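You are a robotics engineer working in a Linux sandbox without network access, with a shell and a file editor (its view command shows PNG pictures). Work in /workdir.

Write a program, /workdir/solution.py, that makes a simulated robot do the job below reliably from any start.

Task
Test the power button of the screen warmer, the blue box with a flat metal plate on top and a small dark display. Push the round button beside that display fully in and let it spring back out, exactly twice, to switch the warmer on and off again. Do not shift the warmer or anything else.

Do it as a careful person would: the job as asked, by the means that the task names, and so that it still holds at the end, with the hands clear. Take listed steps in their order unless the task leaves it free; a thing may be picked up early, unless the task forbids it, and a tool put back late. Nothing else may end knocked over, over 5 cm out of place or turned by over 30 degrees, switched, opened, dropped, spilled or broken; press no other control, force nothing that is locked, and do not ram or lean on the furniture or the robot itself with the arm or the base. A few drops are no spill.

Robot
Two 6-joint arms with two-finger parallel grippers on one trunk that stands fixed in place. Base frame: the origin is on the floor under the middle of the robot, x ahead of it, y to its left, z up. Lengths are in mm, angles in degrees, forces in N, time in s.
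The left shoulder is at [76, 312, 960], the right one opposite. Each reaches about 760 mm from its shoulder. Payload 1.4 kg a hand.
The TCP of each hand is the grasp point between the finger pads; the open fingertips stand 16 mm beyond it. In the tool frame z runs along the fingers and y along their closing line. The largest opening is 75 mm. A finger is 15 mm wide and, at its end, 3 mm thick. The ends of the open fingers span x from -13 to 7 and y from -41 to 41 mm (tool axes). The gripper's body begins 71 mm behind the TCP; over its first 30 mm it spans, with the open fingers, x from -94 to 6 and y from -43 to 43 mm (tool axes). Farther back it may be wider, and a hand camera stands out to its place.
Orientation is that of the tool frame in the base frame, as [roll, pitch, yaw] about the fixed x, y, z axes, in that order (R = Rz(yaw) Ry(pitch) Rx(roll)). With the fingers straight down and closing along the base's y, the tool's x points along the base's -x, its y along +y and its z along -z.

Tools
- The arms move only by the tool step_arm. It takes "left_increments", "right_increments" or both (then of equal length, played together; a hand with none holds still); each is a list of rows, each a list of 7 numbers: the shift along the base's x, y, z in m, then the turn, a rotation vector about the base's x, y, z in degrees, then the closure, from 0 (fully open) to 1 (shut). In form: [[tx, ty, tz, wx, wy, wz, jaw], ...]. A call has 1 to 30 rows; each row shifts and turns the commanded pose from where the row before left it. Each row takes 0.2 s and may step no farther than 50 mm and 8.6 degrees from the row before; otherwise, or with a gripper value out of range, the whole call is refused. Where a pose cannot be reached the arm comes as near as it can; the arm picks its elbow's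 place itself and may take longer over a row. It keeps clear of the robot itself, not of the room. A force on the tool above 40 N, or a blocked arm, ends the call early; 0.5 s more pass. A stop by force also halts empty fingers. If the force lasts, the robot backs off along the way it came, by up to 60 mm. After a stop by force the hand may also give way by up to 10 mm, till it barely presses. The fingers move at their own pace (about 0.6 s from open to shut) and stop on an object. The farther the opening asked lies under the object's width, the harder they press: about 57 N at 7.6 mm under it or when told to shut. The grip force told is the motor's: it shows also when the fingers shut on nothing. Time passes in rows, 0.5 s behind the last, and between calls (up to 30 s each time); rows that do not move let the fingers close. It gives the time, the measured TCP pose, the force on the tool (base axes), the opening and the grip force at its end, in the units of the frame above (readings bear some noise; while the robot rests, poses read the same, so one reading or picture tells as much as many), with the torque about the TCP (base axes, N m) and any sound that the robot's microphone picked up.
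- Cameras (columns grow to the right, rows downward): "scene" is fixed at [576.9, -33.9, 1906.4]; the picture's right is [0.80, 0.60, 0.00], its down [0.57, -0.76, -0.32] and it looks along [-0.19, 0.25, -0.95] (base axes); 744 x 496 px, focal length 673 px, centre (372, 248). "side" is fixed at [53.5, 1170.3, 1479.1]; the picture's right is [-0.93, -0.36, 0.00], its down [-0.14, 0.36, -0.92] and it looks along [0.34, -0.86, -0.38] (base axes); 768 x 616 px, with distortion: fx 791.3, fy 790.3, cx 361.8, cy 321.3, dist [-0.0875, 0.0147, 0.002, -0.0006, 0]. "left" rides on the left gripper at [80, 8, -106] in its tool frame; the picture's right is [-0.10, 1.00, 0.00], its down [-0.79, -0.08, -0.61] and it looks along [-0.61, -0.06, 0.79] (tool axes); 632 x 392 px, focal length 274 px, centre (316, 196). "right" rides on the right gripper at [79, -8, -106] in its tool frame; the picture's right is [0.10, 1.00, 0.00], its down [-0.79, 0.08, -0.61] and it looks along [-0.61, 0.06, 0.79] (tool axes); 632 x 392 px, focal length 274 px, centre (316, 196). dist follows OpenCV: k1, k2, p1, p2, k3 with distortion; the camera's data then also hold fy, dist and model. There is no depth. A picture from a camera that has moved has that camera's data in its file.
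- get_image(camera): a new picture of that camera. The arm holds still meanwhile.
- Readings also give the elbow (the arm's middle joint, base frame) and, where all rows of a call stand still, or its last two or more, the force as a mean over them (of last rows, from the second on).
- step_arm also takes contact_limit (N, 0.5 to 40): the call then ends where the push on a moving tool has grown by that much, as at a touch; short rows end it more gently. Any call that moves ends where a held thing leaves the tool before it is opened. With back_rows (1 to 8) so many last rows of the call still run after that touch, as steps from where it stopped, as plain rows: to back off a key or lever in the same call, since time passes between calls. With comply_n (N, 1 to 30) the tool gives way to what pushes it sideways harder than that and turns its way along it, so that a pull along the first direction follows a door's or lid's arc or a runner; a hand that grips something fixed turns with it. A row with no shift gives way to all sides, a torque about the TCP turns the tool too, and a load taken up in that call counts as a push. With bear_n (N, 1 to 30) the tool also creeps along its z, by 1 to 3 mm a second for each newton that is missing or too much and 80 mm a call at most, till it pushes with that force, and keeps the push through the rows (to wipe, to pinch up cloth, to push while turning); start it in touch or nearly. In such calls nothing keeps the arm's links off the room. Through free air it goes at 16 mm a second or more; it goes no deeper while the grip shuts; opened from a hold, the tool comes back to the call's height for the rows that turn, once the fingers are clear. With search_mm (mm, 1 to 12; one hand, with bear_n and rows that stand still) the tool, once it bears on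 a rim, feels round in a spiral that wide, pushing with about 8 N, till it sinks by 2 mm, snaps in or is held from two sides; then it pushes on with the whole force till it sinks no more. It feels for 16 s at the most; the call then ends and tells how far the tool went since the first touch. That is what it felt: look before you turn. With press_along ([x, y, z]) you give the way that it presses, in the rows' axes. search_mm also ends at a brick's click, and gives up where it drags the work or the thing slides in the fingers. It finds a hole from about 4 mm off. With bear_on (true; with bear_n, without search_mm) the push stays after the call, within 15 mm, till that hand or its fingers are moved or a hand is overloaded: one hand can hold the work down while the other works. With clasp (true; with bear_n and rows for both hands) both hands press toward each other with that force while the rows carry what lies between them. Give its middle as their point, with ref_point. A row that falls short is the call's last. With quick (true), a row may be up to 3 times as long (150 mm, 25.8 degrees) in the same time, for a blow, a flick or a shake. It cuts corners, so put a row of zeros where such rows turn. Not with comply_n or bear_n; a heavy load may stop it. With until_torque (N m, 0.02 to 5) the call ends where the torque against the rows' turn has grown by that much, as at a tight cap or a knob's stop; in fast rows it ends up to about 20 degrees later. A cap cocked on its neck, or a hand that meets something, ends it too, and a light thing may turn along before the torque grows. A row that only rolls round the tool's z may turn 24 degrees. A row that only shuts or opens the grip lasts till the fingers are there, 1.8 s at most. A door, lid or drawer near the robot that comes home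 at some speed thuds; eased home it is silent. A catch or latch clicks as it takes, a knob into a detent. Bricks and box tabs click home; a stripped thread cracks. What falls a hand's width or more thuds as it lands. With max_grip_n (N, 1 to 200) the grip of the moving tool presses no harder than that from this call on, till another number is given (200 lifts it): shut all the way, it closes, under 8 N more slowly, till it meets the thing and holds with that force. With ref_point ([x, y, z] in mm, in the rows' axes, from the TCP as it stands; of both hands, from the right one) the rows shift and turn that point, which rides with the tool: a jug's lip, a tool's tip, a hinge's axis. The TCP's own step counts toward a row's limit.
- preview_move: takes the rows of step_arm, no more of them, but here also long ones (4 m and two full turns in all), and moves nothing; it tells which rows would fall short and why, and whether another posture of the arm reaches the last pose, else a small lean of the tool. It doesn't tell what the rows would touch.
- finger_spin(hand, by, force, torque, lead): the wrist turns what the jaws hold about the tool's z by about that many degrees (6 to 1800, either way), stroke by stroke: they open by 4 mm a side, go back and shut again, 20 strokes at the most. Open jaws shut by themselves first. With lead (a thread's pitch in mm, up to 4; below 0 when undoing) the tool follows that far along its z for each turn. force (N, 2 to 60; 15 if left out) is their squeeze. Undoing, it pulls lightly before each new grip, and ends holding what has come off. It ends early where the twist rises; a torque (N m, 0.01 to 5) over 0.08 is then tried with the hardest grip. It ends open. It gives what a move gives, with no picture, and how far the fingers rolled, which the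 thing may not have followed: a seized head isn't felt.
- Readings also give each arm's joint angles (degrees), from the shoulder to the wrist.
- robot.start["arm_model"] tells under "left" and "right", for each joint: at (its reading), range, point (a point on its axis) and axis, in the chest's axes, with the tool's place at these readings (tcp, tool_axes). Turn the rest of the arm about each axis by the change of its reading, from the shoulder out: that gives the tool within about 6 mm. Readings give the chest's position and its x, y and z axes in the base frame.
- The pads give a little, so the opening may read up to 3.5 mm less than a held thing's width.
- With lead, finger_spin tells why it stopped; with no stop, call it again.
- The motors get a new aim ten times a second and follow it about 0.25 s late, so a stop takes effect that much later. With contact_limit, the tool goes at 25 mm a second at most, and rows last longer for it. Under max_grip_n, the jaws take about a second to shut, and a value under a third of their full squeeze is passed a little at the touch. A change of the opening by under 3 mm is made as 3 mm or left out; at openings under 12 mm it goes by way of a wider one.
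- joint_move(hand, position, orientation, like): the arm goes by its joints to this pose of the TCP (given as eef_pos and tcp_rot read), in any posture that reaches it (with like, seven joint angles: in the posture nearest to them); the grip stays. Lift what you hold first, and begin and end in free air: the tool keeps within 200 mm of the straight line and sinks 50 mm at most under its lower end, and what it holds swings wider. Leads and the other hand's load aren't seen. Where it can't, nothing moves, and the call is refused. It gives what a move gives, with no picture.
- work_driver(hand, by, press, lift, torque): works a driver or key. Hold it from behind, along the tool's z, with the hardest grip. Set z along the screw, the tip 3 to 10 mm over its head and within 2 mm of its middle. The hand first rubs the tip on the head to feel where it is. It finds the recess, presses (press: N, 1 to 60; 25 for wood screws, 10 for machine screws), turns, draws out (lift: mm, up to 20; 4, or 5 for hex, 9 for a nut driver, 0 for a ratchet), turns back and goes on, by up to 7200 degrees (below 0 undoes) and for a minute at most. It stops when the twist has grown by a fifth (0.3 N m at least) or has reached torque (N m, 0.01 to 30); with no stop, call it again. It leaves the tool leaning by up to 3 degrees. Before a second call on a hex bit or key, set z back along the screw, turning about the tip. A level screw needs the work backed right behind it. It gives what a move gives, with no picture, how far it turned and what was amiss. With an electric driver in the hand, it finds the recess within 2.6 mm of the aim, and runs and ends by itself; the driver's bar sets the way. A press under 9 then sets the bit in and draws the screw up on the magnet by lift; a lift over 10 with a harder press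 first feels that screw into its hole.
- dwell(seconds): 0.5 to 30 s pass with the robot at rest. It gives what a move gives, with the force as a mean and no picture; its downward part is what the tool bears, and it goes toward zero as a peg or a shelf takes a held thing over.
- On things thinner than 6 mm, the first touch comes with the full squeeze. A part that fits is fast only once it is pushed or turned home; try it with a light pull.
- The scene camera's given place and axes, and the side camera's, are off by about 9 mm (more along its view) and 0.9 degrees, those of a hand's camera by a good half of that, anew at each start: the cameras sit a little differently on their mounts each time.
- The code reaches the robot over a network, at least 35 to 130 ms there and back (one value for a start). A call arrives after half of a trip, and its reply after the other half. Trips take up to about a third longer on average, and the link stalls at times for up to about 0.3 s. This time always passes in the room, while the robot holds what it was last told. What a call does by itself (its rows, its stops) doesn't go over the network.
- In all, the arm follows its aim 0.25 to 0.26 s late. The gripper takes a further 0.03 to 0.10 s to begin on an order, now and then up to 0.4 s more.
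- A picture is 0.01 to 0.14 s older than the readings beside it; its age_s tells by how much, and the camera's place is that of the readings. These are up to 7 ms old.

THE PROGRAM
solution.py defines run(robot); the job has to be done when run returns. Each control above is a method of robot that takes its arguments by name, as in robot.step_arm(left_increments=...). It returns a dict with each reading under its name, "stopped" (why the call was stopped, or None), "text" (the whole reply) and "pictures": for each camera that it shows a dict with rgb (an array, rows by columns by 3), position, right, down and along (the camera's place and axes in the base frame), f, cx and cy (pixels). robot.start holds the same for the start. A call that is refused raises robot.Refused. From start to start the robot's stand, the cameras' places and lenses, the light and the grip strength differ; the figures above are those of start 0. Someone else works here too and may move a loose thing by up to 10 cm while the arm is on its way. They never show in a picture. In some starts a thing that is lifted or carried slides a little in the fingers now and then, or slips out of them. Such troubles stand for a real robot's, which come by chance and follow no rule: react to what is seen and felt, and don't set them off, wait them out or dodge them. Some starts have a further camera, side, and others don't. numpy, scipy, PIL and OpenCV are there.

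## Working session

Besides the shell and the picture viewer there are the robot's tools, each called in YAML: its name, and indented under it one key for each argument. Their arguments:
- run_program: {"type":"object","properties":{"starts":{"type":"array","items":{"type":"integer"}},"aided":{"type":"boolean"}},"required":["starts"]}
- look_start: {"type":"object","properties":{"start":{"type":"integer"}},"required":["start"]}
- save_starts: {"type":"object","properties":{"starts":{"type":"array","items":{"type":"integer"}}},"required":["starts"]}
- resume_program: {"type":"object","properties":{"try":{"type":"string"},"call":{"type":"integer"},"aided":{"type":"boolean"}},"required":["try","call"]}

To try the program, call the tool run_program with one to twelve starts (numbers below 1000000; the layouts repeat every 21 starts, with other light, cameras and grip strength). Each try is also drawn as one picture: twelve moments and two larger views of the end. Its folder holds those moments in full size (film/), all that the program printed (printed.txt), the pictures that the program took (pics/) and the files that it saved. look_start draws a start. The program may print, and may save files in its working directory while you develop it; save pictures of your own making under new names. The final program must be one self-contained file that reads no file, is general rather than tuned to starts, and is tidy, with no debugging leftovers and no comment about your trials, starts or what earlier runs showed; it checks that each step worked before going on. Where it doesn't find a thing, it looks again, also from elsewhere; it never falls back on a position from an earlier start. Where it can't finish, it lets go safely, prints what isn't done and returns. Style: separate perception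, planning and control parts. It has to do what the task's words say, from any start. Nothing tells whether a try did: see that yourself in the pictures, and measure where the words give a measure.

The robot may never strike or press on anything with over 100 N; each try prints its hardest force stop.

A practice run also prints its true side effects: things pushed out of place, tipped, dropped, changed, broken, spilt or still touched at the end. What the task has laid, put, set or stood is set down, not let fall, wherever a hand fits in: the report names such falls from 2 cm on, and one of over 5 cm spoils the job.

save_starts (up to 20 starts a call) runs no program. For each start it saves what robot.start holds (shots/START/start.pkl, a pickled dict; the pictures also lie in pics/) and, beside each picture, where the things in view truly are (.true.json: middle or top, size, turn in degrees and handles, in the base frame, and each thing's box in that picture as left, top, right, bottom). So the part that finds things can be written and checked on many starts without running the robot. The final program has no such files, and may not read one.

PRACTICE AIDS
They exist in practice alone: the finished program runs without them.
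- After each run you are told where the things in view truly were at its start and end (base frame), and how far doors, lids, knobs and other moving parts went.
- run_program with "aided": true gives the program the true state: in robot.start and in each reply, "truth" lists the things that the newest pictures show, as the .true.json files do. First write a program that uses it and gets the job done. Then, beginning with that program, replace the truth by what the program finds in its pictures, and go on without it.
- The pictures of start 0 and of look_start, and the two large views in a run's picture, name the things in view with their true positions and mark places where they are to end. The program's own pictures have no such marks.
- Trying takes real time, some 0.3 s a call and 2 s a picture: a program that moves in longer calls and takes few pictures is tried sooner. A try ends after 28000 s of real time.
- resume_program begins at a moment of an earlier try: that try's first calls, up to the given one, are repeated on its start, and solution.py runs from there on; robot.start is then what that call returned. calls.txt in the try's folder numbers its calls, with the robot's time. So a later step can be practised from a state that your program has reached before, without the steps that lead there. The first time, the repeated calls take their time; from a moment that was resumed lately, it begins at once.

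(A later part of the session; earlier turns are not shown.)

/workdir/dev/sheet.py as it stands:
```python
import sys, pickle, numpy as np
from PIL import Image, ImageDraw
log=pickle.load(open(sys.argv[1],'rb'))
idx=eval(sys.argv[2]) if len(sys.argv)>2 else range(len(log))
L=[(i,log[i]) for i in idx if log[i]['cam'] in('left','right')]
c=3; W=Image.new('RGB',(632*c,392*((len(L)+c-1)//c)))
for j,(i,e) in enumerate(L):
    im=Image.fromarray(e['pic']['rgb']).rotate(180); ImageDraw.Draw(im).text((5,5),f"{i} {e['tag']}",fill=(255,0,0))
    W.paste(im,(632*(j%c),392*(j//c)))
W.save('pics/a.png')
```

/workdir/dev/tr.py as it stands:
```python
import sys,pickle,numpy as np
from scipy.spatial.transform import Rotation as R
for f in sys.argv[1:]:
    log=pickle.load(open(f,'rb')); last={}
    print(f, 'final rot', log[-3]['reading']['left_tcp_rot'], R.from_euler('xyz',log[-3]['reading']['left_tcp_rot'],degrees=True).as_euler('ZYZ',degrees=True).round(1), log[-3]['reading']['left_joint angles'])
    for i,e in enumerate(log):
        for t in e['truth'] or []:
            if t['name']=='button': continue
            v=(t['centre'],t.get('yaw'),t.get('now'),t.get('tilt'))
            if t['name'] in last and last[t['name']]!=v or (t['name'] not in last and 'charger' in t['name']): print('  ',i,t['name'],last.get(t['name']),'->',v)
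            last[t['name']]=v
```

run_program:
  starts: [7,10,12,22,6,13,15,31]
  aided: true

```text
start 7: the program ran to its end; ended at 56 s after 78 calls; force stops 0; side effects: none; picture: runs/010_start7/film.png
truly, at the start (base frame, mm): button middle [670.0, -18.0, 928.0], slid to -0.0 (shut 0.0, open 2.0); tweezer arm middle [413.0, 526.0, 904.0], turned to -0.0 degrees (shut 0.0, open 4.0); red lead plug middle [352.0, 319.0, 904.0], turned -125.0 degrees; curved tweezers middle [419.0, 530.0, 905.0], turned 88.0 degrees; phone battery middle [415.0, 388.0, 902.0], turned -102.0 degrees; minus key middle [385.0, -171.0, 915.0], slid to -0.0 (shut 0.0, open 2.0); plus key middle [361.0, -171.0, 915.0], slid to -0.0 (shut 0.0, open 2.0); times key middle [409.0, -171.0, 915.0], slid to -0.0 (shut 0.0, open 2.0); divide key middle [433.0, -171.0, 915.0], slid to -0.0 (shut 0.0, open 2.0); phone screen middle [353.0, 639.0, 902.0], turned -150.0 degrees; pot lid middle [425.0, 305.0, 961.0], turned -90.0 degrees; 3 key middle [385.0, -147.0, 915.0], slid to -0.0 (shut 0.0, open 2.0); equals key middle [361.0, -147.0, 915.0], slid to -0.0 (shut 0.0, open 2.0); 6 key middle [409.0, -147.0, 915.0], slid to -0.0 (shut 0.0, open 2.0); yellow pot middle [425.0, 305.0, 931.0], turned -90.0 degrees; 9 key middle [433.0, -147.0, 915.0], slid to -0.0 (shut 0.0, open 2.0)
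truly, at the end (base frame, mm): button middle [670.0, -18.0, 928.0], slid to -0.0 (shut 0.0, open 2.0); charger pins middle [570.0, 40.0, 922.0], slid to -0.0 (shut 0.0, open 3.0); battery charger middle [530.0, 30.0, 913.0], turned -90.0 degrees; battery charger cord middle [582.0, -108.0, 906.0]; cracked screen middle [400.0, 100.0, 902.0], turned -10.0 degrees; 7 key middle [433.0, -99.0, 915.0], slid to -0.0 (shut 0.0, open 2.0); minus key middle [385.0, -171.0, 915.0], slid to -0.0 (shut 0.0, open 2.0); plus key middle [361.0, -171.0, 915.0], slid to -0.0 (shut 0.0, open 2.0); times key middle [409.0, -171.0, 915.0], slid to -0.0 (shut 0.0, open 2.0); screen warmer middle [740.0, 50.0, 932.0], turned -90.0 degrees; 4 key middle [409.0, -99.0, 915.0], slid to -0.0 (shut 0.0, open 2.0); 8 key middle [433.0, -123.0, 915.0], slid to -0.0 (shut 0.0, open 2.0); divide key middle [433.0, -171.0, 915.0], slid to -0.0 (shut 0.0, open 2.0); 1 key middle [385.0, -99.0, 915.0], slid to -0.0 (shut 0.0, open 2.0); 5 key middle [409.0, -123.0, 915.0], slid to -0.0 (shut 0.0, open 2.0); needle file middle [632.0, 221.0, 904.0], turned -90.0 degrees
truly, parts that move: button slides from 0 (shut) to 2 (open) mm: -0 at the start, -0 to 1 on the way, -0 at the end; tweezer arm turns from 0 (shut) to 4 (open) degrees: -0 at the start, -0 to -0 on the way, -0 at the end; minus key slides from 0 (shut) to 2 (open) mm: -0 at the start, -0 to -0 on the way, -0 at the end; plus key slides from 0 (shut) to 2 (open) mm: -0 at the start, -0 to -0 on the way, -0 at the end; times key slides from 0 (shut) to 2 (open) mm: -0 at the start, -0 to -0 on the way, -0 at the end; divide key slides from 0 (shut) to 2 (open) mm: -0 at the start, -0 to -0 on the way, -0 at the end; 3 key slides from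 0 (shut) to 2 (open) mm: -0 at the start, -0 to -0 on the way, -0 at the end; equals key slides from 0 (shut) to 2 (open) mm: -0 at the start, -0 to -0 on the way, -0 at the end
Done: the warmer was switched on and off again.

start 10: the program ran to its end; ended at 63 s after 78 calls; force stops 0; side effects: none; picture: runs/010_start10/film.png
truly, at the start (base frame, mm): button middle [670.0, -18.0, 928.0], slid to -0.0 (shut 0.0, open 2.0); tweezer arm middle [413.0, 526.0, 904.0], turned to -0.0 degrees (shut 0.0, open 4.0); red lead plug middle [352.0, 319.0, 904.0], turned -125.0 degrees; curved tweezers middle [419.0, 530.0, 905.0], turned 88.0 degrees; phone battery middle [415.0, 388.0, 902.0], turned -102.0 degrees; minus key middle [385.0, -171.0, 915.0], slid to -0.0 (shut 0.0, open 2.0); plus key middle [361.0, -171.0, 915.0], slid to -0.0 (shut 0.0, open 2.0); times key middle [409.0, -171.0, 915.0], slid to -0.0 (shut 0.0, open 2.0); divide key middle [433.0, -171.0, 915.0], slid to -0.0 (shut 0.0, open 2.0); phone screen middle [353.0, 639.0, 902.0], turned -150.0 degrees; flex cable tail middle [389.0, 616.0, 906.0], turned to 13.7 degrees (shut 0.0, open 150.0); pot lid middle [425.0, 305.0, 961.0], turned -90.0 degrees; 3 key middle [385.0, -147.0, 915.0], slid to -0.0 (shut 0.0, open 2.0); equals key middle [361.0, -147.0, 915.0], slid to -0.0 (shut 0.0, open 2.0); 6 key middle [409.0, -147.0, 915.0], slid to -0.0 (shut 0.0, open 2.0); 9 key middle [433.0, -147.0, 915.0], slid to -0.0 (shut 0.0, open 2.0)
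truly, at the end (base frame, mm): button middle [670.0, -18.0, 928.0], slid to -0.0 (shut 0.0, open 2.0); charger pins middle [570.0, 40.0, 922.0], slid to -0.0 (shut 0.0, open 3.0); battery charger middle [530.0, 30.0, 913.0], turned -90.0 degrees; battery charger cord middle [582.0, -108.0, 906.0]; cracked screen middle [400.0, 100.0, 902.0], turned -10.0 degrees; 7 key middle [433.0, -99.0, 915.0], slid to -0.0 (shut 0.0, open 2.0); minus key middle [385.0, -171.0, 915.0], slid to -0.0 (shut 0.0, open 2.0); plus key middle [361.0, -171.0, 915.0], slid to -0.0 (shut 0.0, open 2.0); screen warmer middle [740.0, 50.0, 932.0], turned -90.0 degrees; times key middle [409.0, -171.0, 915.0], slid to -0.0 (shut 0.0, open 2.0); divide key middle [433.0, -171.0, 915.0], slid to -0.0 (shut 0.0, open 2.0); flex cable tail middle [387.0, 141.0, 906.0], turned to 13.7 degrees (shut 0.0, open 150.0); 4 key middle [409.0, -99.0, 915.0], slid to -0.0 (shut 0.0, open 2.0); 8 key middle [433.0, -123.0, 915.0], slid to -0.0 (shut 0.0, open 2.0); needle file middle [632.0, 221.0, 904.0], turned -90.0 degrees; 1 key middle [385.0, -99.0, 915.0], slid to -0.0 (shut 0.0, open 2.0)
truly, parts that move: button slides from 0 (shut) to 2 (open) mm: -0 at the start, -0 to 1 on the way, -0 at the end; tweezer arm turns from 0 (shut) to 4 (open) degrees: -0 at the start, -0 to -0 on the way, -0 at the end; minus key slides from 0 (shut) to 2 (open) mm: -0 at the start, -0 to -0 on the way, -0 at the end; plus key slides from 0 (shut) to 2 (open) mm: -0 at the start, -0 to -0 on the way, -0 at the end; times key slides from 0 (shut) to 2 (open) mm: -0 at the start, -0 to -0 on the way, -0 at the end; divide key slides from 0 (shut) to 2 (open) mm: -0 at the start, -0 to -0 on the way, -0 at the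 end; flex cable tail turns from 0 (shut) to 150 (open) degrees: 13.7 at the start, 13.7 to 13.7 on the way, 13.7 at the end; 3 key slides from 0 (shut) to 2 (open) mm: -0 at the start, -0 to -0 on the way, -0 at the end
Done: the warmer was switched on and off again.

start 12: the program ran to its end; ended at 55 s after 76 calls; force stops 0; side effects: none; picture: runs/010_start12/film.png
truly, at the start (base frame, mm): button middle [670.0, -18.0, 928.0], slid to -0.0 (shut 0.0, open 2.0); tweezer arm middle [413.0, 526.0, 904.0], turned to -0.0 degrees (shut 0.0, open 4.0); red lead plug middle [352.0, 319.0, 904.0], turned -125.0 degrees; curved tweezers middle [419.0, 530.0, 905.0], turned 88.0 degrees; minus key middle [385.0, -171.0, 915.0], slid to -0.0 (shut 0.0, open 2.0); plus key middle [361.0, -171.0, 915.0], slid to -0.0 (shut 0.0, open 2.0); phone battery middle [415.0, 388.0, 902.0], turned -102.0 degrees; times key middle [409.0, -171.0, 915.0], slid to -0.0 (shut 0.0, open 2.0); divide key middle [433.0, -171.0, 915.0], slid to -0.0 (shut 0.0, open 2.0); phone screen middle [353.0, 639.0, 902.0], turned -150.0 degrees; flex cable tail middle [389.0, 616.0, 906.0], turned to 13.7 degrees (shut 0.0, open 150.0); pot lid middle [425.0, 305.0, 961.0], turned -90.0 degrees; 3 key middle [385.0, -147.0, 915.0], slid to -0.0 (shut 0.0, open 2.0); equals key middle [361.0, -147.0, 915.0], slid to -0.0 (shut 0.0, open 2.0); 6 key middle [409.0, -147.0, 915.0], slid to -0.0 (shut 0.0, open 2.0); 9 key middle [433.0, -147.0, 915.0], slid to -0.0 (shut 0.0, open 2.0)
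truly, at the end (base frame, mm): button middle [670.0, -18.0, 928.0], slid to -0.0 (shut 0.0, open 2.0); charger pins middle [570.0, 40.0, 922.0], slid to -0.0 (shut 0.0, open 3.0); battery charger middle [530.0, 30.0, 913.0], turned -90.0 degrees; battery charger cord middle [582.0, -108.0, 906.0]; cracked screen middle [400.0, 100.0, 902.0], turned -10.0 degrees; 7 key middle [433.0, -99.0, 915.0], slid to -0.0 (shut 0.0, open 2.0); minus key middle [385.0, -171.0, 915.0], slid to -0.0 (shut 0.0, open 2.0); plus key middle [361.0, -171.0, 915.0], slid to -0.0 (shut 0.0, open 2.0); times key middle [409.0, -171.0, 915.0], slid to -0.0 (shut 0.0, open 2.0); screen warmer middle [740.0, 50.0, 932.0], turned -90.0 degrees; divide key middle [433.0, -171.0, 915.0], slid to -0.0 (shut 0.0, open 2.0); flex cable tail middle [387.0, 141.0, 906.0], turned to 13.7 degrees (shut 0.0, open 150.0); 4 key middle [409.0, -99.0, 915.0], slid to -0.0 (shut 0.0, open 2.0); 8 key middle [433.0, -123.0, 915.0], slid to -0.0 (shut 0.0, open 2.0); needle file middle [632.0, 221.0, 904.0], turned -90.0 degrees; spare battery middle [420.0, 200.0, 902.0], turned -82.0 degrees
truly, parts that move: button slides from 0 (shut) to 2 (open) mm: -0 at the start, -0 to 1 on the way, -0 at the end; tweezer arm turns from 0 (shut) to 4 (open) degrees: -0 at the start, -0 to -0 on the way, -0 at the end; minus key slides from 0 (shut) to 2 (open) mm: -0 at the start, -0 to -0 on the way, -0 at the end; plus key slides from 0 (shut) to 2 (open) mm: -0 at the start, -0 to -0 on the way, -0 at the end; times key slides from 0 (shut) to 2 (open) mm: -0 at the start, -0 to -0 on the way, -0 at the end; divide key slides from 0 (shut) to 2 (open) mm: -0 at the start, -0 to -0 on the way, -0 at the end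; flex cable tail turns from 0 (shut) to 150 (open) degrees: 13.7 at the start, 13.7 to 13.7 on the way, 13.7 at the end; 3 key slides from 0 (shut) to 2 (open) mm: -0 at the start, -0 to -0 on the way, -0 at the end
Done: the warmer was switched on and off again.

start 22: the program ran to its end; ended at 59 s after 80 calls; force stops 0; side effects: none; picture: runs/010_start22/film.png
truly, at the start (base frame, mm): button middle [670.0, -18.0, 928.0], slid to -0.0 (shut 0.0, open 2.0); tweezer arm middle [413.0, 526.0, 904.0], turned to -0.0 degrees (shut 0.0, open 4.0); curved tweezers middle [419.0, 530.0, 905.0], turned 88.0 degrees; red lead plug middle [352.0, 319.0, 904.0], turned -125.0 degrees; phone battery middle [415.0, 388.0, 902.0], turned -102.0 degrees; minus key middle [385.0, -171.0, 915.0], slid to -0.0 (shut 0.0, open 2.0); plus key middle [361.0, -171.0, 915.0], slid to -0.0 (shut 0.0, open 2.0); times key middle [409.0, -171.0, 915.0], slid to -0.0 (shut 0.0, open 2.0); divide key middle [433.0, -171.0, 915.0], slid to -0.0 (shut 0.0, open 2.0); phone screen middle [353.0, 639.0, 902.0], turned -150.0 degrees; pot lid middle [425.0, 305.0, 961.0], turned -90.0 degrees; 3 key middle [385.0, -147.0, 915.0], slid to -0.0 (shut 0.0, open 2.0); equals key middle [361.0, -147.0, 915.0], slid to -0.0 (shut 0.0, open 2.0); 6 key middle [409.0, -147.0, 915.0], slid to -0.0 (shut 0.0, open 2.0); 9 key middle [433.0, -147.0, 915.0], slid to -0.0 (shut 0.0, open 2.0); yellow pot middle [425.0, 305.0, 931.0], turned -90.0 degrees
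truly, at the end (base frame, mm): button middle [670.0, -18.0, 928.0], slid to -0.0 (shut 0.0, open 2.0); charger pins middle [570.0, 40.0, 922.0], slid to -0.0 (shut 0.0, open 3.0); battery charger middle [530.0, 30.0, 913.0], turned -90.0 degrees; battery charger cord middle [582.0, -108.0, 906.0]; cracked screen middle [400.0, 100.0, 902.0], turned -10.0 degrees; 7 key middle [433.0, -99.0, 915.0], slid to -0.0 (shut 0.0, open 2.0); screen warmer middle [740.0, 50.0, 932.0], turned -90.0 degrees; minus key middle [385.0, -171.0, 915.0], slid to -0.0 (shut 0.0, open 2.0); plus key middle [361.0, -171.0, 915.0], slid to -0.0 (shut 0.0, open 2.0); times key middle [409.0, -171.0, 915.0], slid to -0.0 (shut 0.0, open 2.0); divide key middle [433.0, -171.0, 915.0], slid to -0.0 (shut 0.0, open 2.0); flex cable tail middle [387.0, 141.0, 906.0], turned to 13.7 degrees (shut 0.0, open 150.0); needle file middle [632.0, 221.0, 904.0], turned -90.0 degrees; 4 key middle [409.0, -99.0, 915.0], slid to -0.0 (shut 0.0, open 2.0); 8 key middle [433.0, -123.0, 915.0], slid to -0.0 (shut 0.0, open 2.0); solder pick middle [633.0, 231.0, 904.0], turned -90.0 degrees
truly, parts that move: button slides from 0 (shut) to 2 (open) mm: -0 at the start, -0 to 1 on the way, -0 at the end; tweezer arm turns from 0 (shut) to 4 (open) degrees: -0 at the start, -0 to -0 on the way, -0 at the end; minus key slides from 0 (shut) to 2 (open) mm: -0 at the start, -0 to -0 on the way, -0 at the end; plus key slides from 0 (shut) to 2 (open) mm: -0 at the start, -0 to -0 on the way, -0 at the end; times key slides from 0 (shut) to 2 (open) mm: -0 at the start, -0 to -0 on the way, -0 at the end; divide key slides from 0 (shut) to 2 (open) mm: -0 at the start, -0 to -0 on the way, -0 at the end; 3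 key slides from 0 (shut) to 2 (open) mm: -0 at the start, -0 to -0 on the way, -0 at the end; equals key slides from 0 (shut) to 2 (open) mm: -0 at the start, -0 to -0 on the way, -0 at the end
Not done: the button did not spring back out.

start 6: the program ran to its end; ended at 59 s after 70 calls; force stops 0; side effects: none; picture: runs/010_start6/film.png
truly, at the start (base frame, mm): button middle [670.0, 82.0, 928.0], slid to -0.0 (shut 0.0, open 2.0); red lead plug middle [352.0, 419.0, 904.0], turned -125.0 degrees; pot lid middle [425.0, 405.0, 961.0], turned -90.0 degrees; phone battery middle [415.0, 488.0, 902.0], turned -102.0 degrees; yellow pot middle [425.0, 405.0, 931.0], turned -90.0 degrees; times key middle [409.0, -71.0, 915.0], slid to -0.0 (shut 0.0, open 2.0); minus key middle [385.0, -71.0, 915.0], slid to -0.0 (shut 0.0, open 2.0); divide key middle [433.0, -71.0, 915.0], slid to -0.0 (shut 0.0, open 2.0); plus key middle [361.0, -71.0, 915.0], slid to -0.0 (shut 0.0, open 2.0); 6 key middle [409.0, -47.0, 915.0], slid to -0.0 (shut 0.0, open 2.0); 3 key middle [385.0, -47.0, 915.0], slid to -0.0 (shut 0.0, open 2.0); 9 key middle [433.0, -47.0, 915.0], slid to -0.0 (shut 0.0, open 2.0); equals key middle [361.0, -47.0, 915.0], slid to -0.0 (shut 0.0, open 2.0); calculator middle [415.0, -35.0, 907.0], turned -90.0 degrees; tweezer arm middle [413.0, 626.0, 904.0], turned to -0.0 degrees (shut 0.0, open 4.0); curved tweezers middle [419.0, 630.0, 905.0], turned 88.0 degrees
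truly, at the end (base frame, mm): button middle [670.0, 82.0, 928.0], slid to -0.0 (shut 0.0, open 2.0); charger pins middle [570.0, 140.0, 922.0], slid to -0.0 (shut 0.0, open 3.0); battery charger middle [530.0, 130.0, 913.0], turned -90.0 degrees; battery charger cord middle [582.0, -8.0, 906.0]; cracked screen middle [400.0, 200.0, 902.0], turned -10.0 degrees; 7 key middle [433.0, 1.0, 915.0], slid to -0.0 (shut 0.0, open 2.0); times key middle [409.0, -71.0, 915.0], slid to -0.0 (shut 0.0, open 2.0); minus key middle [385.0, -71.0, 915.0], slid to -0.0 (shut 0.0, open 2.0); divide key middle [433.0, -71.0, 915.0], slid to -0.0 (shut 0.0, open 2.0); plus key middle [361.0, -71.0, 915.0], slid to -0.0 (shut 0.0, open 2.0); 4 key middle [409.0, 1.0, 915.0], slid to -0.0 (shut 0.0, open 2.0); screen warmer middle [740.0, 150.0, 932.0], turned -90.0 degrees; 8 key middle [433.0, -23.0, 915.0], slid to -0.0 (shut 0.0, open 2.0); flex cable tail middle [387.0, 241.0, 906.0], turned to 13.7 degrees (shut 0.0, open 150.0); 1 key middle [385.0, 1.0, 915.0], slid to -0.0 (shut 0.0, open 2.0); 5 key middle [409.0, -23.0, 915.0], slid to -0.0 (shut 0.0, open 2.0)
truly, parts that move: button slides from 0 (shut) to 2 (open) mm: -0 at the start, -0 to 1 on the way, -0 at the end; times key slides from 0 (shut) to 2 (open) mm: -0 at the start, -0 to -0 on the way, -0 at the end; minus key slides from 0 (shut) to 2 (open) mm: -0 at the start, -0 to -0 on the way, -0 at the end; divide key slides from 0 (shut) to 2 (open) mm: -0 at the start, -0 to -0 on the way, -0 at the end; plus key slides from 0 (shut) to 2 (open) mm: -0 at the start, -0 to -0 on the way, -0 at the end; 6 key slides from 0 (shut) to 2 (open) mm: -0 at the start, -0 to -0 on the way, -0 at the end; 3 key slides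 from 0 (shut) to 2 (open) mm: -0 at the start, -0 to -0 on the way, -0 at the end; 9 key slides from 0 (shut) to 2 (open) mm: -0 at the start, -0 to -0 on the way, -0 at the end
Done: the warmer was switched on and off again.

start 13: the program ran to its end; ended at 55 s after 72 calls; force stops 0; side effects: none; picture: runs/010_start13/film.png
truly, at the start (base frame, mm): button middle [670.0, 32.0, 928.0], slid to -0.0 (shut 0.0, open 2.0); times key middle [409.0, -121.0, 915.0], slid to -0.0 (shut 0.0, open 2.0); minus key middle [385.0, -121.0, 915.0], slid to -0.0 (shut 0.0, open 2.0); divide key middle [433.0, -121.0, 915.0], slid to -0.0 (shut 0.0, open 2.0); plus key middle [361.0, -121.0, 915.0], slid to -0.0 (shut 0.0, open 2.0); red lead plug middle [352.0, 369.0, 904.0], turned -125.0 degrees; 6 key middle [409.0, -97.0, 915.0], slid to -0.0 (shut 0.0, open 2.0); 3 key middle [385.0, -97.0, 915.0], slid to -0.0 (shut 0.0, open 2.0); 9 key middle [433.0, -97.0, 915.0], slid to -0.0 (shut 0.0, open 2.0); equals key middle [361.0, -97.0, 915.0], slid to -0.0 (shut 0.0, open 2.0); calculator middle [415.0, -85.0, 907.0], turned -90.0 degrees; phone battery middle [415.0, 438.0, 902.0], turned -102.0 degrees; pot lid middle [425.0, 355.0, 961.0], turned -90.0 degrees; 5 key middle [409.0, -73.0, 915.0], slid to -0.0 (shut 0.0, open 2.0); 2 key middle [385.0, -73.0, 915.0], slid to -0.0 (shut 0.0, open 2.0); 8 key middle [433.0, -73.0, 915.0], slid to -0.0 (shut 0.0, open 2.0)
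truly, at the end (base frame, mm): button middle [670.0, 32.0, 928.0], slid to -0.0 (shut 0.0, open 2.0); charger pins middle [570.0, 90.0, 922.0], slid to -0.0 (shut 0.0, open 3.0); battery charger middle [530.0, 80.0, 913.0], turned -90.0 degrees; times key middle [409.0, -121.0, 915.0], slid to -0.0 (shut 0.0, open 2.0); minus key middle [385.0, -121.0, 915.0], slid to -0.0 (shut 0.0, open 2.0); divide key middle [433.0, -121.0, 915.0], slid to -0.0 (shut 0.0, open 2.0); plus key middle [361.0, -121.0, 915.0], slid to -0.0 (shut 0.0, open 2.0); 6 key middle [409.0, -97.0, 915.0], slid to -0.0 (shut 0.0, open 2.0); 3 key middle [385.0, -97.0, 915.0], slid to -0.0 (shut 0.0, open 2.0); 9 key middle [433.0, -97.0, 915.0], slid to -0.0 (shut 0.0, open 2.0); equals key middle [361.0, -97.0, 915.0], slid to -0.0 (shut 0.0, open 2.0); calculator middle [415.0, -85.0, 907.0], turned -90.0 degrees; battery charger cord middle [582.0, -58.0, 906.0]; cracked screen middle [400.0, 150.0, 902.0], turned -10.0 degrees; 5 key middle [409.0, -73.0, 915.0], slid to -0.0 (shut 0.0, open 2.0); 2 key middle [385.0, -73.0, 915.0], slid to -0.0 (shut 0.0, open 2.0)
truly, parts that move: button slides from 0 (shut) to 2 (open) mm: -0 at the start, -0 to 1 on the way, -0 at the end; times key slides from 0 (shut) to 2 (open) mm: -0 at the start, -0 to -0 on the way, -0 at the end; minus key slides from 0 (shut) to 2 (open) mm: -0 at the start, -0 to -0 on the way, -0 at the end; divide key slides from 0 (shut) to 2 (open) mm: -0 at the start, -0 to -0 on the way, -0 at the end; plus key slides from 0 (shut) to 2 (open) mm: -0 at the start, -0 to -0 on the way, -0 at the end; 6 key slides from 0 (shut) to 2 (open) mm: -0 at the start, -0 to -0 on the way, -0 at the end; 3 key slides from 0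 (shut) to 2 (open) mm: -0 at the start, -0 to -0 on the way, -0 at the end; 9 key slides from 0 (shut) to 2 (open) mm: -0 at the start, -0 to -0 on the way, -0 at the end
Done: the warmer was switched on and off again.

start 15: the program ran to its end; ended at 58 s after 74 calls; force stops 0; side effects: none; picture: runs/010_start15/film.png
truly, at the start (base frame, mm): button middle [670.0, 32.0, 928.0], slid to -0.0 (shut 0.0, open 2.0); minus key middle [385.0, -121.0, 915.0], slid to -0.0 (shut 0.0, open 2.0); times key middle [409.0, -121.0, 915.0], slid to -0.0 (shut 0.0, open 2.0); plus key middle [361.0, -121.0, 915.0], slid to -0.0 (shut 0.0, open 2.0); divide key middle [433.0, -121.0, 915.0], slid to -0.0 (shut 0.0, open 2.0); red lead plug middle [352.0, 369.0, 904.0], turned -125.0 degrees; 3 key middle [385.0, -97.0, 915.0], slid to -0.0 (shut 0.0, open 2.0); 6 key middle [409.0, -97.0, 915.0], slid to -0.0 (shut 0.0, open 2.0); equals key middle [361.0, -97.0, 915.0], slid to -0.0 (shut 0.0, open 2.0); 9 key middle [433.0, -97.0, 915.0], slid to -0.0 (shut 0.0, open 2.0); phone battery middle [415.0, 438.0, 902.0], turned -102.0 degrees; calculator middle [415.0, -85.0, 907.0], turned -90.0 degrees; pot lid middle [425.0, 355.0, 961.0], turned -90.0 degrees; 2 key middle [385.0, -73.0, 915.0], slid to -0.0 (shut 0.0, open 2.0); 5 key middle [409.0, -73.0, 915.0], slid to -0.0 (shut 0.0, open 2.0); 0 key middle [361.0, -73.0, 915.0], slid to -0.0 (shut 0.0, open 2.0)
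truly, at the end (base frame, mm): button middle [670.0, 32.0, 928.0], slid to -0.0 (shut 0.0, open 2.0); charger pins middle [570.0, 90.0, 922.0], slid to -0.0 (shut 0.0, open 3.0); battery charger middle [530.0, 80.0, 913.0], turned -90.0 degrees; minus key middle [385.0, -121.0, 915.0], slid to -0.0 (shut 0.0, open 2.0); times key middle [409.0, -121.0, 915.0], slid to -0.0 (shut 0.0, open 2.0); plus key middle [361.0, -121.0, 915.0], slid to -0.0 (shut 0.0, open 2.0); divide key middle [433.0, -121.0, 915.0], slid to -0.0 (shut 0.0, open 2.0); 3 key middle [385.0, -97.0, 915.0], slid to -0.0 (shut 0.0, open 2.0); 6 key middle [409.0, -97.0, 915.0], slid to -0.0 (shut 0.0, open 2.0); equals key middle [361.0, -97.0, 915.0], slid to -0.0 (shut 0.0, open 2.0); 9 key middle [433.0, -97.0, 915.0], slid to -0.0 (shut 0.0, open 2.0); battery charger cord middle [582.0, -58.0, 906.0]; calculator middle [415.0, -85.0, 907.0], turned -90.0 degrees; cracked screen middle [400.0, 150.0, 902.0], turned -10.0 degrees; 7 key middle [433.0, -49.0, 915.0], slid to -0.0 (shut 0.0, open 2.0); 2 key middle [385.0, -73.0, 915.0], slid to -0.0 (shut 0.0, open 2.0)
truly, parts that move: button slides from 0 (shut) to 2 (open) mm: -0 at the start, -0 to 1 on the way, -0 at the end; minus key slides from 0 (shut) to 2 (open) mm: -0 at the start, -0 to -0 on the way, -0 at the end; times key slides from 0 (shut) to 2 (open) mm: -0 at the start, -0 to -0 on the way, -0 at the end; plus key slides from 0 (shut) to 2 (open) mm: -0 at the start, -0 to -0 on the way, -0 at the end; divide key slides from 0 (shut) to 2 (open) mm: -0 at the start, -0 to -0 on the way, -0 at the end; 3 key slides from 0 (shut) to 2 (open) mm: -0 at the start, -0 to -0 on the way, -0 at the end; 6 key slides from 0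 (shut) to 2 (open) mm: -0 at the start, -0 to -0 on the way, -0 at the end; equals key slides from 0 (shut) to 2 (open) mm: -0 at the start, -0 to -0 on the way, -0 at the end
Done: the warmer was switched on and off again.

start 31: the program ran to its end; ended at 63 s after 79 calls; force stops 0; side effects: none; picture: runs/010_start31/film.png
truly, at the start (base frame, mm): button middle [670.0, -18.0, 928.0], slid to -0.0 (shut 0.0, open 2.0); tweezer arm middle [413.0, 526.0, 904.0], turned to -0.0 degrees (shut 0.0, open 4.0); red lead plug middle [352.0, 319.0, 904.0], turned -125.0 degrees; curved tweezers middle [419.0, 530.0, 905.0], turned 88.0 degrees; phone battery middle [415.0, 388.0, 902.0], turned -102.0 degrees; minus key middle [385.0, -171.0, 915.0], slid to -0.0 (shut 0.0, open 2.0); plus key middle [361.0, -171.0, 915.0], slid to -0.0 (shut 0.0, open 2.0); times key middle [409.0, -171.0, 915.0], slid to -0.0 (shut 0.0, open 2.0); divide key middle [433.0, -171.0, 915.0], slid to -0.0 (shut 0.0, open 2.0); phone screen middle [353.0, 639.0, 902.0], turned -150.0 degrees; flex cable tail middle [389.0, 616.0, 906.0], turned to 13.7 degrees (shut 0.0, open 150.0); pot lid middle [425.0, 305.0, 961.0], turned -90.0 degrees; 3 key middle [385.0, -147.0, 915.0], slid to -0.0 (shut 0.0, open 2.0); equals key middle [361.0, -147.0, 915.0], slid to -0.0 (shut 0.0, open 2.0); 6 key middle [409.0, -147.0, 915.0], slid to -0.0 (shut 0.0, open 2.0); 9 key middle [433.0, -147.0, 915.0], slid to -0.0 (shut 0.0, open 2.0)
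truly, at the end (base frame, mm): button middle [670.0, -18.0, 928.0], slid to -0.0 (shut 0.0, open 2.0); charger pins middle [570.0, 40.0, 922.0], slid to -0.0 (shut 0.0, open 3.0); battery charger middle [530.0, 30.0, 913.0], turned -90.0 degrees; battery charger cord middle [582.0, -108.0, 906.0]; cracked screen middle [400.0, 100.0, 902.0], turned -10.0 degrees; 7 key middle [433.0, -99.0, 915.0], slid to -0.0 (shut 0.0, open 2.0); screen warmer middle [740.0, 50.0, 932.0], turned -90.0 degrees; minus key middle [385.0, -171.0, 915.0], slid to -0.0 (shut 0.0, open 2.0); plus key middle [361.0, -171.0, 915.0], slid to -0.0 (shut 0.0, open 2.0); times key middle [409.0, -171.0, 915.0], slid to -0.0 (shut 0.0, open 2.0); divide key middle [433.0, -171.0, 915.0], slid to -0.0 (shut 0.0, open 2.0); needle file middle [632.0, 221.0, 904.0], turned -90.0 degrees; 4 key middle [409.0, -99.0, 915.0], slid to -0.0 (shut 0.0, open 2.0); 8 key middle [433.0, -123.0, 915.0], slid to -0.0 (shut 0.0, open 2.0); solder pick middle [633.0, 231.0, 904.0], turned -90.0 degrees; spare battery middle [420.0, 200.0, 902.0], turned -82.0 degrees
truly, parts that move: button slides from 0 (shut) to 2 (open) mm: -0 at the start, -0 to 1 on the way, -0 at the end; tweezer arm turns from 0 (shut) to 4 (open) degrees: -0 at the start, -0 to -0 on the way, -0 at the end; minus key slides from 0 (shut) to 2 (open) mm: -0 at the start, -0 to -0 on the way, -0 at the end; plus key slides from 0 (shut) to 2 (open) mm: -0 at the start, -0 to -0 on the way, -0 at the end; times key slides from 0 (shut) to 2 (open) mm: -0 at the start, -0 to -0 on the way, -0 at the end; divide key slides from 0 (shut) to 2 (open) mm: -0 at the start, -0 to -0 on the way, -0 at the end; flex cable tail turns from 0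 (shut) to 150 (open) degrees: 13.7 at the start, 13.7 to 13.7 on the way, 13.7 at the end; 3 key slides from 0 (shut) to 2 (open) mm: -0 at the start, -0 to -0 on the way, -0 at the end
Done: the warmer was switched on and off again.
```

```bash
cd /workdir; python dev/summ.py runs/010_start*; python dev/tr.py runs/010_start*/log.pkl | grep -v None\ -\>
```

```text
010_start10 [ -1.5 -17.5 137.4] n 35 miss 0 q 55.3 zmin -1.3 | [0.2 0.8* 1.0 1.0] tr 1.01 x -2.1 lead 9.2 off 4.7 dW 0.8 rel 0.03 | [0.1 0.7* 1.0 1.0] tr 1.05 x -2.1 lead 7.8 off 5.0 dW 0.8 rel 0.03
010_start12 [ -0.9 -12.1 142. ] n 34 miss 0 q 56.5 zmin -0.5 | [0.6* 1.0 1.0] tr 0.96 x -2.0 lead 7.5 off 4.4 dW 0.3 rel 0.03 | [0.6* 1.0 1.0] tr 1.02 x -1.9 lead 8.0 off 4.2 dW 0.4 rel 0.00
010_start13 [ -2.5 -14.  143.4] n 33 miss 0 q 62.5 zmin -0.3 | [0.4* 1.0 1.0] tr 1.05 x -2.3 lead 6.6 off 5.8 dW 0.5 rel 0.04 | [-0.0 0.2 0.4 1.0* 1.0 1.0] tr 1.05 x -2.3 lead 8.8 off 3.8 dW 0.8 rel 0.05
010_start15 [  5.9  -8.8 139.7] n 34 miss 0 q 62.8 zmin -0.2 | [0.2 0.6* 1.0 1.0] tr 1.04 x -2.1 lead 7.8 off 5.1 dW 0.9 rel 0.04 | [0.4 1.0* 1.0 1.0] tr 1.00 x -2.2 lead 9.4 off 4.9 dW 1.0 rel 0.06
010_start22 [  0.5 -17.4 132.4] n 36 miss 0 q 53.4 zmin -0.4 | [0.5* 1.0 1.0] tr 1.03 x -1.8 lead 9.0 off 4.1 dW 0.5 rel 0.06 | [0.2 0.8* 1.0 1.0] tr 1.08 x -1.9 lead 9.7 off 4.4 dW 0.7 rel 3.66
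010_start31 [ -1.3 -12.2 149.4] n 35 miss 0 q 54.2 zmin -0.5 | [0.6* 1.0 1.0] tr 0.95 x -2.1 lead 7.3 off 4.2 dW 0.5 rel -0.01 | [0.5 1.0* 1.0 1.0] tr 0.99 x -2.1 lead 10.3 off 6.2 dW 0.5 rel 0.02
010_start6 [  0.3 -19.  142.4] n 32 miss 0 q 72.9 zmin -0.9 | [0.4* 1.0 1.0] tr 1.11 x -2.0 lead 7.3 off 3.8 dW 0.5 rel 0.01 | [0.4* 0.8 1.0] tr 1.12 x -2.0 lead 4.9 off 4.9 dW -0.1 rel 0.06
010_start7 [ -1.1 -18.6 143.9] n 35 miss 0 q 52.9 zmin -0.4 | [0.9* 1.0 1.0] tr 1.03 x -2.0 lead 8.3 off 4.6 dW 0.9 rel 0.04 | [0.3 0.5* 1.0 1.0] tr 1.05 x -1.9 lead 9.6 off 6.1 dW 0.7 rel 0.01
runs/010_start10/log.pkl final rot [125.3, 10.7, 68.8] [-28.7 124.6  77. ] [32.3, 53.7, 0.0, 56.5, 14.5, 93.0, -74.9]
runs/010_start12/log.pkl final rot [124.7, 10.0, 67.7] [-29.2 124.1  77.9] [32.3, 53.7, 0.0, 57.7, 12.8, 92.6, -76.1]
runs/010_start13/log.pkl final rot [126.1, 8.5, 73.3] [-22.9 125.6  79.5] [29.6, 49.2, 0.0, 63.6, 13.0, 95.5, -75.6]
runs/010_start15/log.pkl final rot [125.5, 8.5, 75.0] [-21.  125.1  79.6] [30.3, 48.8, 0.0, 63.9, 12.7, 97.7, -74.2]
runs/010_start22/log.pkl final rot [126.3, 11.1, 68.1] [-29.9 125.5  76.3] [31.8, 54.8, 0.0, 54.8, 15.9, 91.5, -75.2]
runs/010_start31/log.pkl final rot [125.8, 11.3, 68.5] [-29.5 125.   76.2] [32.1, 54.0, 0.0, 55.4, 15.6, 92.1, -74.7]
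runs/010_start6/log.pkl final rot [126.7, 9.8, 76.0] [-21.2 126.1  77.8] [24.7, 43.9, 0.0, 74.1, 8.2, 92.8, -75.8]
runs/010_start7/log.pkl final rot [124.8, 6.8, 66.1] [-28.6 124.5  81.7] [32.6, 54.8, 0.0, 54.2, 15.5, 93.3, -79.5]
```

```bash
cd /workdir; tail -5 runs/010_start22/trace.txt; python dev/sheet.py runs/010_start22/log.pkl '[20,36,37]'; grep -A3 -B3 CLICK runs/010_start6/trace.txt | cut -c1-170
```

```text
33 push        cmd [ 425.1 -475.2  -99.2] tip [-2.7 -0.3  0.3] trav  0.28 lit 1 W [672.4  -5.7 930.7] F [-8.2, 2.8, 0.4] now 0.2 [671.0, -18.0, 928.0] q 57.4 
34 push        cmd [ 426.6 -475.   -98. ] tip [-2.1 -1.1  1.2] trav  0.96 lit 0 W [672.4  -5.6 930.5] F [-7.6, 4.0, -0.7] now 0.8 [671.0, -18.0, 928.0] q 56.1 CLICK
35 push        cmd [ 429.2 -473.8  -95.1] tip [-1.7 -2.4  1. ] trav  1.18 lit 0 W [672.2  -5.1 930.9] F [-9.3, 3.4, -0.6] now 1.0 [671.0, -18.0, 928.0] q 54.8 
36 push        cmd [ 431.8 -472.   -92.2] tip [-1.9 -2.7  1.1] trav  1.14 lit 0 W [672.9  -5.2 930.9] F [-7.9, 3.3, -0.2] now 1.0 [671.0, -18.0, 928.0] q 53.4 
37 release     cmd [ 372.5 -465.2  -58.9] tip [-49.1  17.5  28.7] trav  3.66 lit 0 W [670.7 -11.3 930.7] F [5.1, -2.7, 0.0] now -0.0 [670.0, -18.0, 928.0] q 74.0 
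14 push        cmd [ 419.5 -380.4  -99. ] tip [-4.4 -0.2  2.6] trav -0.00 lit 0 W [675.5  83.9 927.6] F [-5.9, 2.2, 0.1] now -0.0 [670.0, 82.0, 928.0] q 76.6 
15 push        cmd [ 421.  -380.3  -99.4] tip [-3.4  0.   0.3] trav  0.02 lit 0 W [675.5  84.1 927.6] F [-7.3, 2.1, 0.1] now -0.0 [670.0, 82.0, 928.0] q 76.2 
16 push        cmd [ 422.5 -380.2  -98.2] tip [-3.3  0.   0.9] trav  0.04 lit 0 W [675.3  84.1 927.9] F [-7.2, 2.2, -0.7] now 0.0 [670.0, 82.0, 928.0] q 75.8 
17 push        cmd [ 424.  -380.2  -97.5] tip [-2.8 -0.9 -0.9] trav  0.50 lit 1 W [675.3  84.6 927.9] F [-7.5, 2.4, 0.8] now 0.4 [671.0, 82.0, 928.0] q 75.0 CLICK
18 push        cmd [ 426.4 -379.1  -93.5] tip [-2.  -0.8  1.2] trav  1.08 lit 1 W [675.4  84.8 928. ] F [-8.0, 2.9, 0.4] now 1.0 [671.0, 82.0, 928.0] q 73.8 
19 push        cmd [ 428.9 -378.1  -90.5] tip [-2.  -0.7  1.3] trav  1.10 lit 1 W [675.6  85.  928.1] F [-9.7, 2.5, -0.3] now 1.0 [671.0, 82.0, 928.0] q 72.8 
20 release     cmd [ 368.8 -372.5  -58.6] tip [-50.7  11.3  29.1] trav  0.01 lit 1 W [674.5  81.6 928.4] F [5.9, -1.7, -0.1] now -0.0 [670.0, 82.0, 928.0] q 88.1 
--
27 push        cmd [ 418.6 -380.4  -96.4] tip [-6.3 -0.3  3.1] trav  0.03 lit 1 W [675.4  83.9 927.8] F [-6.1, 2.1, 0.3] now -0.0 [670.0, 82.0, 928.0] q 76.6 
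28 push        cmd [ 420.1 -380.2  -97.2] tip [-4.8  0.6  2.3] trav  0.02 lit 1 W [675.3  84.2 927.9] F [-5.4, 2.7, 0.1] now -0.0 [670.0, 82.0, 928.0] q 76.2 
29 push        cmd [ 421.6 -380.6  -97.4] tip [-3.5  0.1  2.6] trav  0.03 lit 1 W [675.5  84.  927.7] F [-5.9, 2.5, -0.3] now -0.0 [670.0, 82.0, 928.0] q 75.8 
30 push        cmd [ 423.1 -380.7  -97.8] tip [-3.  -0.8 -0.5] trav  0.41 lit 0 W [675.5  84.3 927.7] F [-6.5, 2.8, -0.7] now 0.4 [671.0, 82.0, 928.0] q 75.2 CLICK
31 push        cmd [ 425.6 -379.6  -94. ] tip [-2.2 -0.7  0.3] trav  0.93 lit 0 W [675.2  84.8 928.3] F [-7.0, 1.6, -1.1] now 0.8 [671.0, 82.0, 928.0] q 74.1 
32 push        cmd [ 428.1 -378.6  -90.6] tip [-2.  -1.2  2.4] trav  1.14 lit 0 W [675.3  84.9 928.3] F [-7.5, 2.1, -0.3] now 1.0 [671.0, 82.0, 928.0] q 72.9 
33 release     cmd [ 368.  -372.9  -58.6] tip [-51.6  12.   28.9] trav  0.06 lit 0 W [674.4  81.7 928.5] F [4.7, -2.6, -0.8] now -0.0 [670.0, 82.0, 928.0] q 88.5 
```

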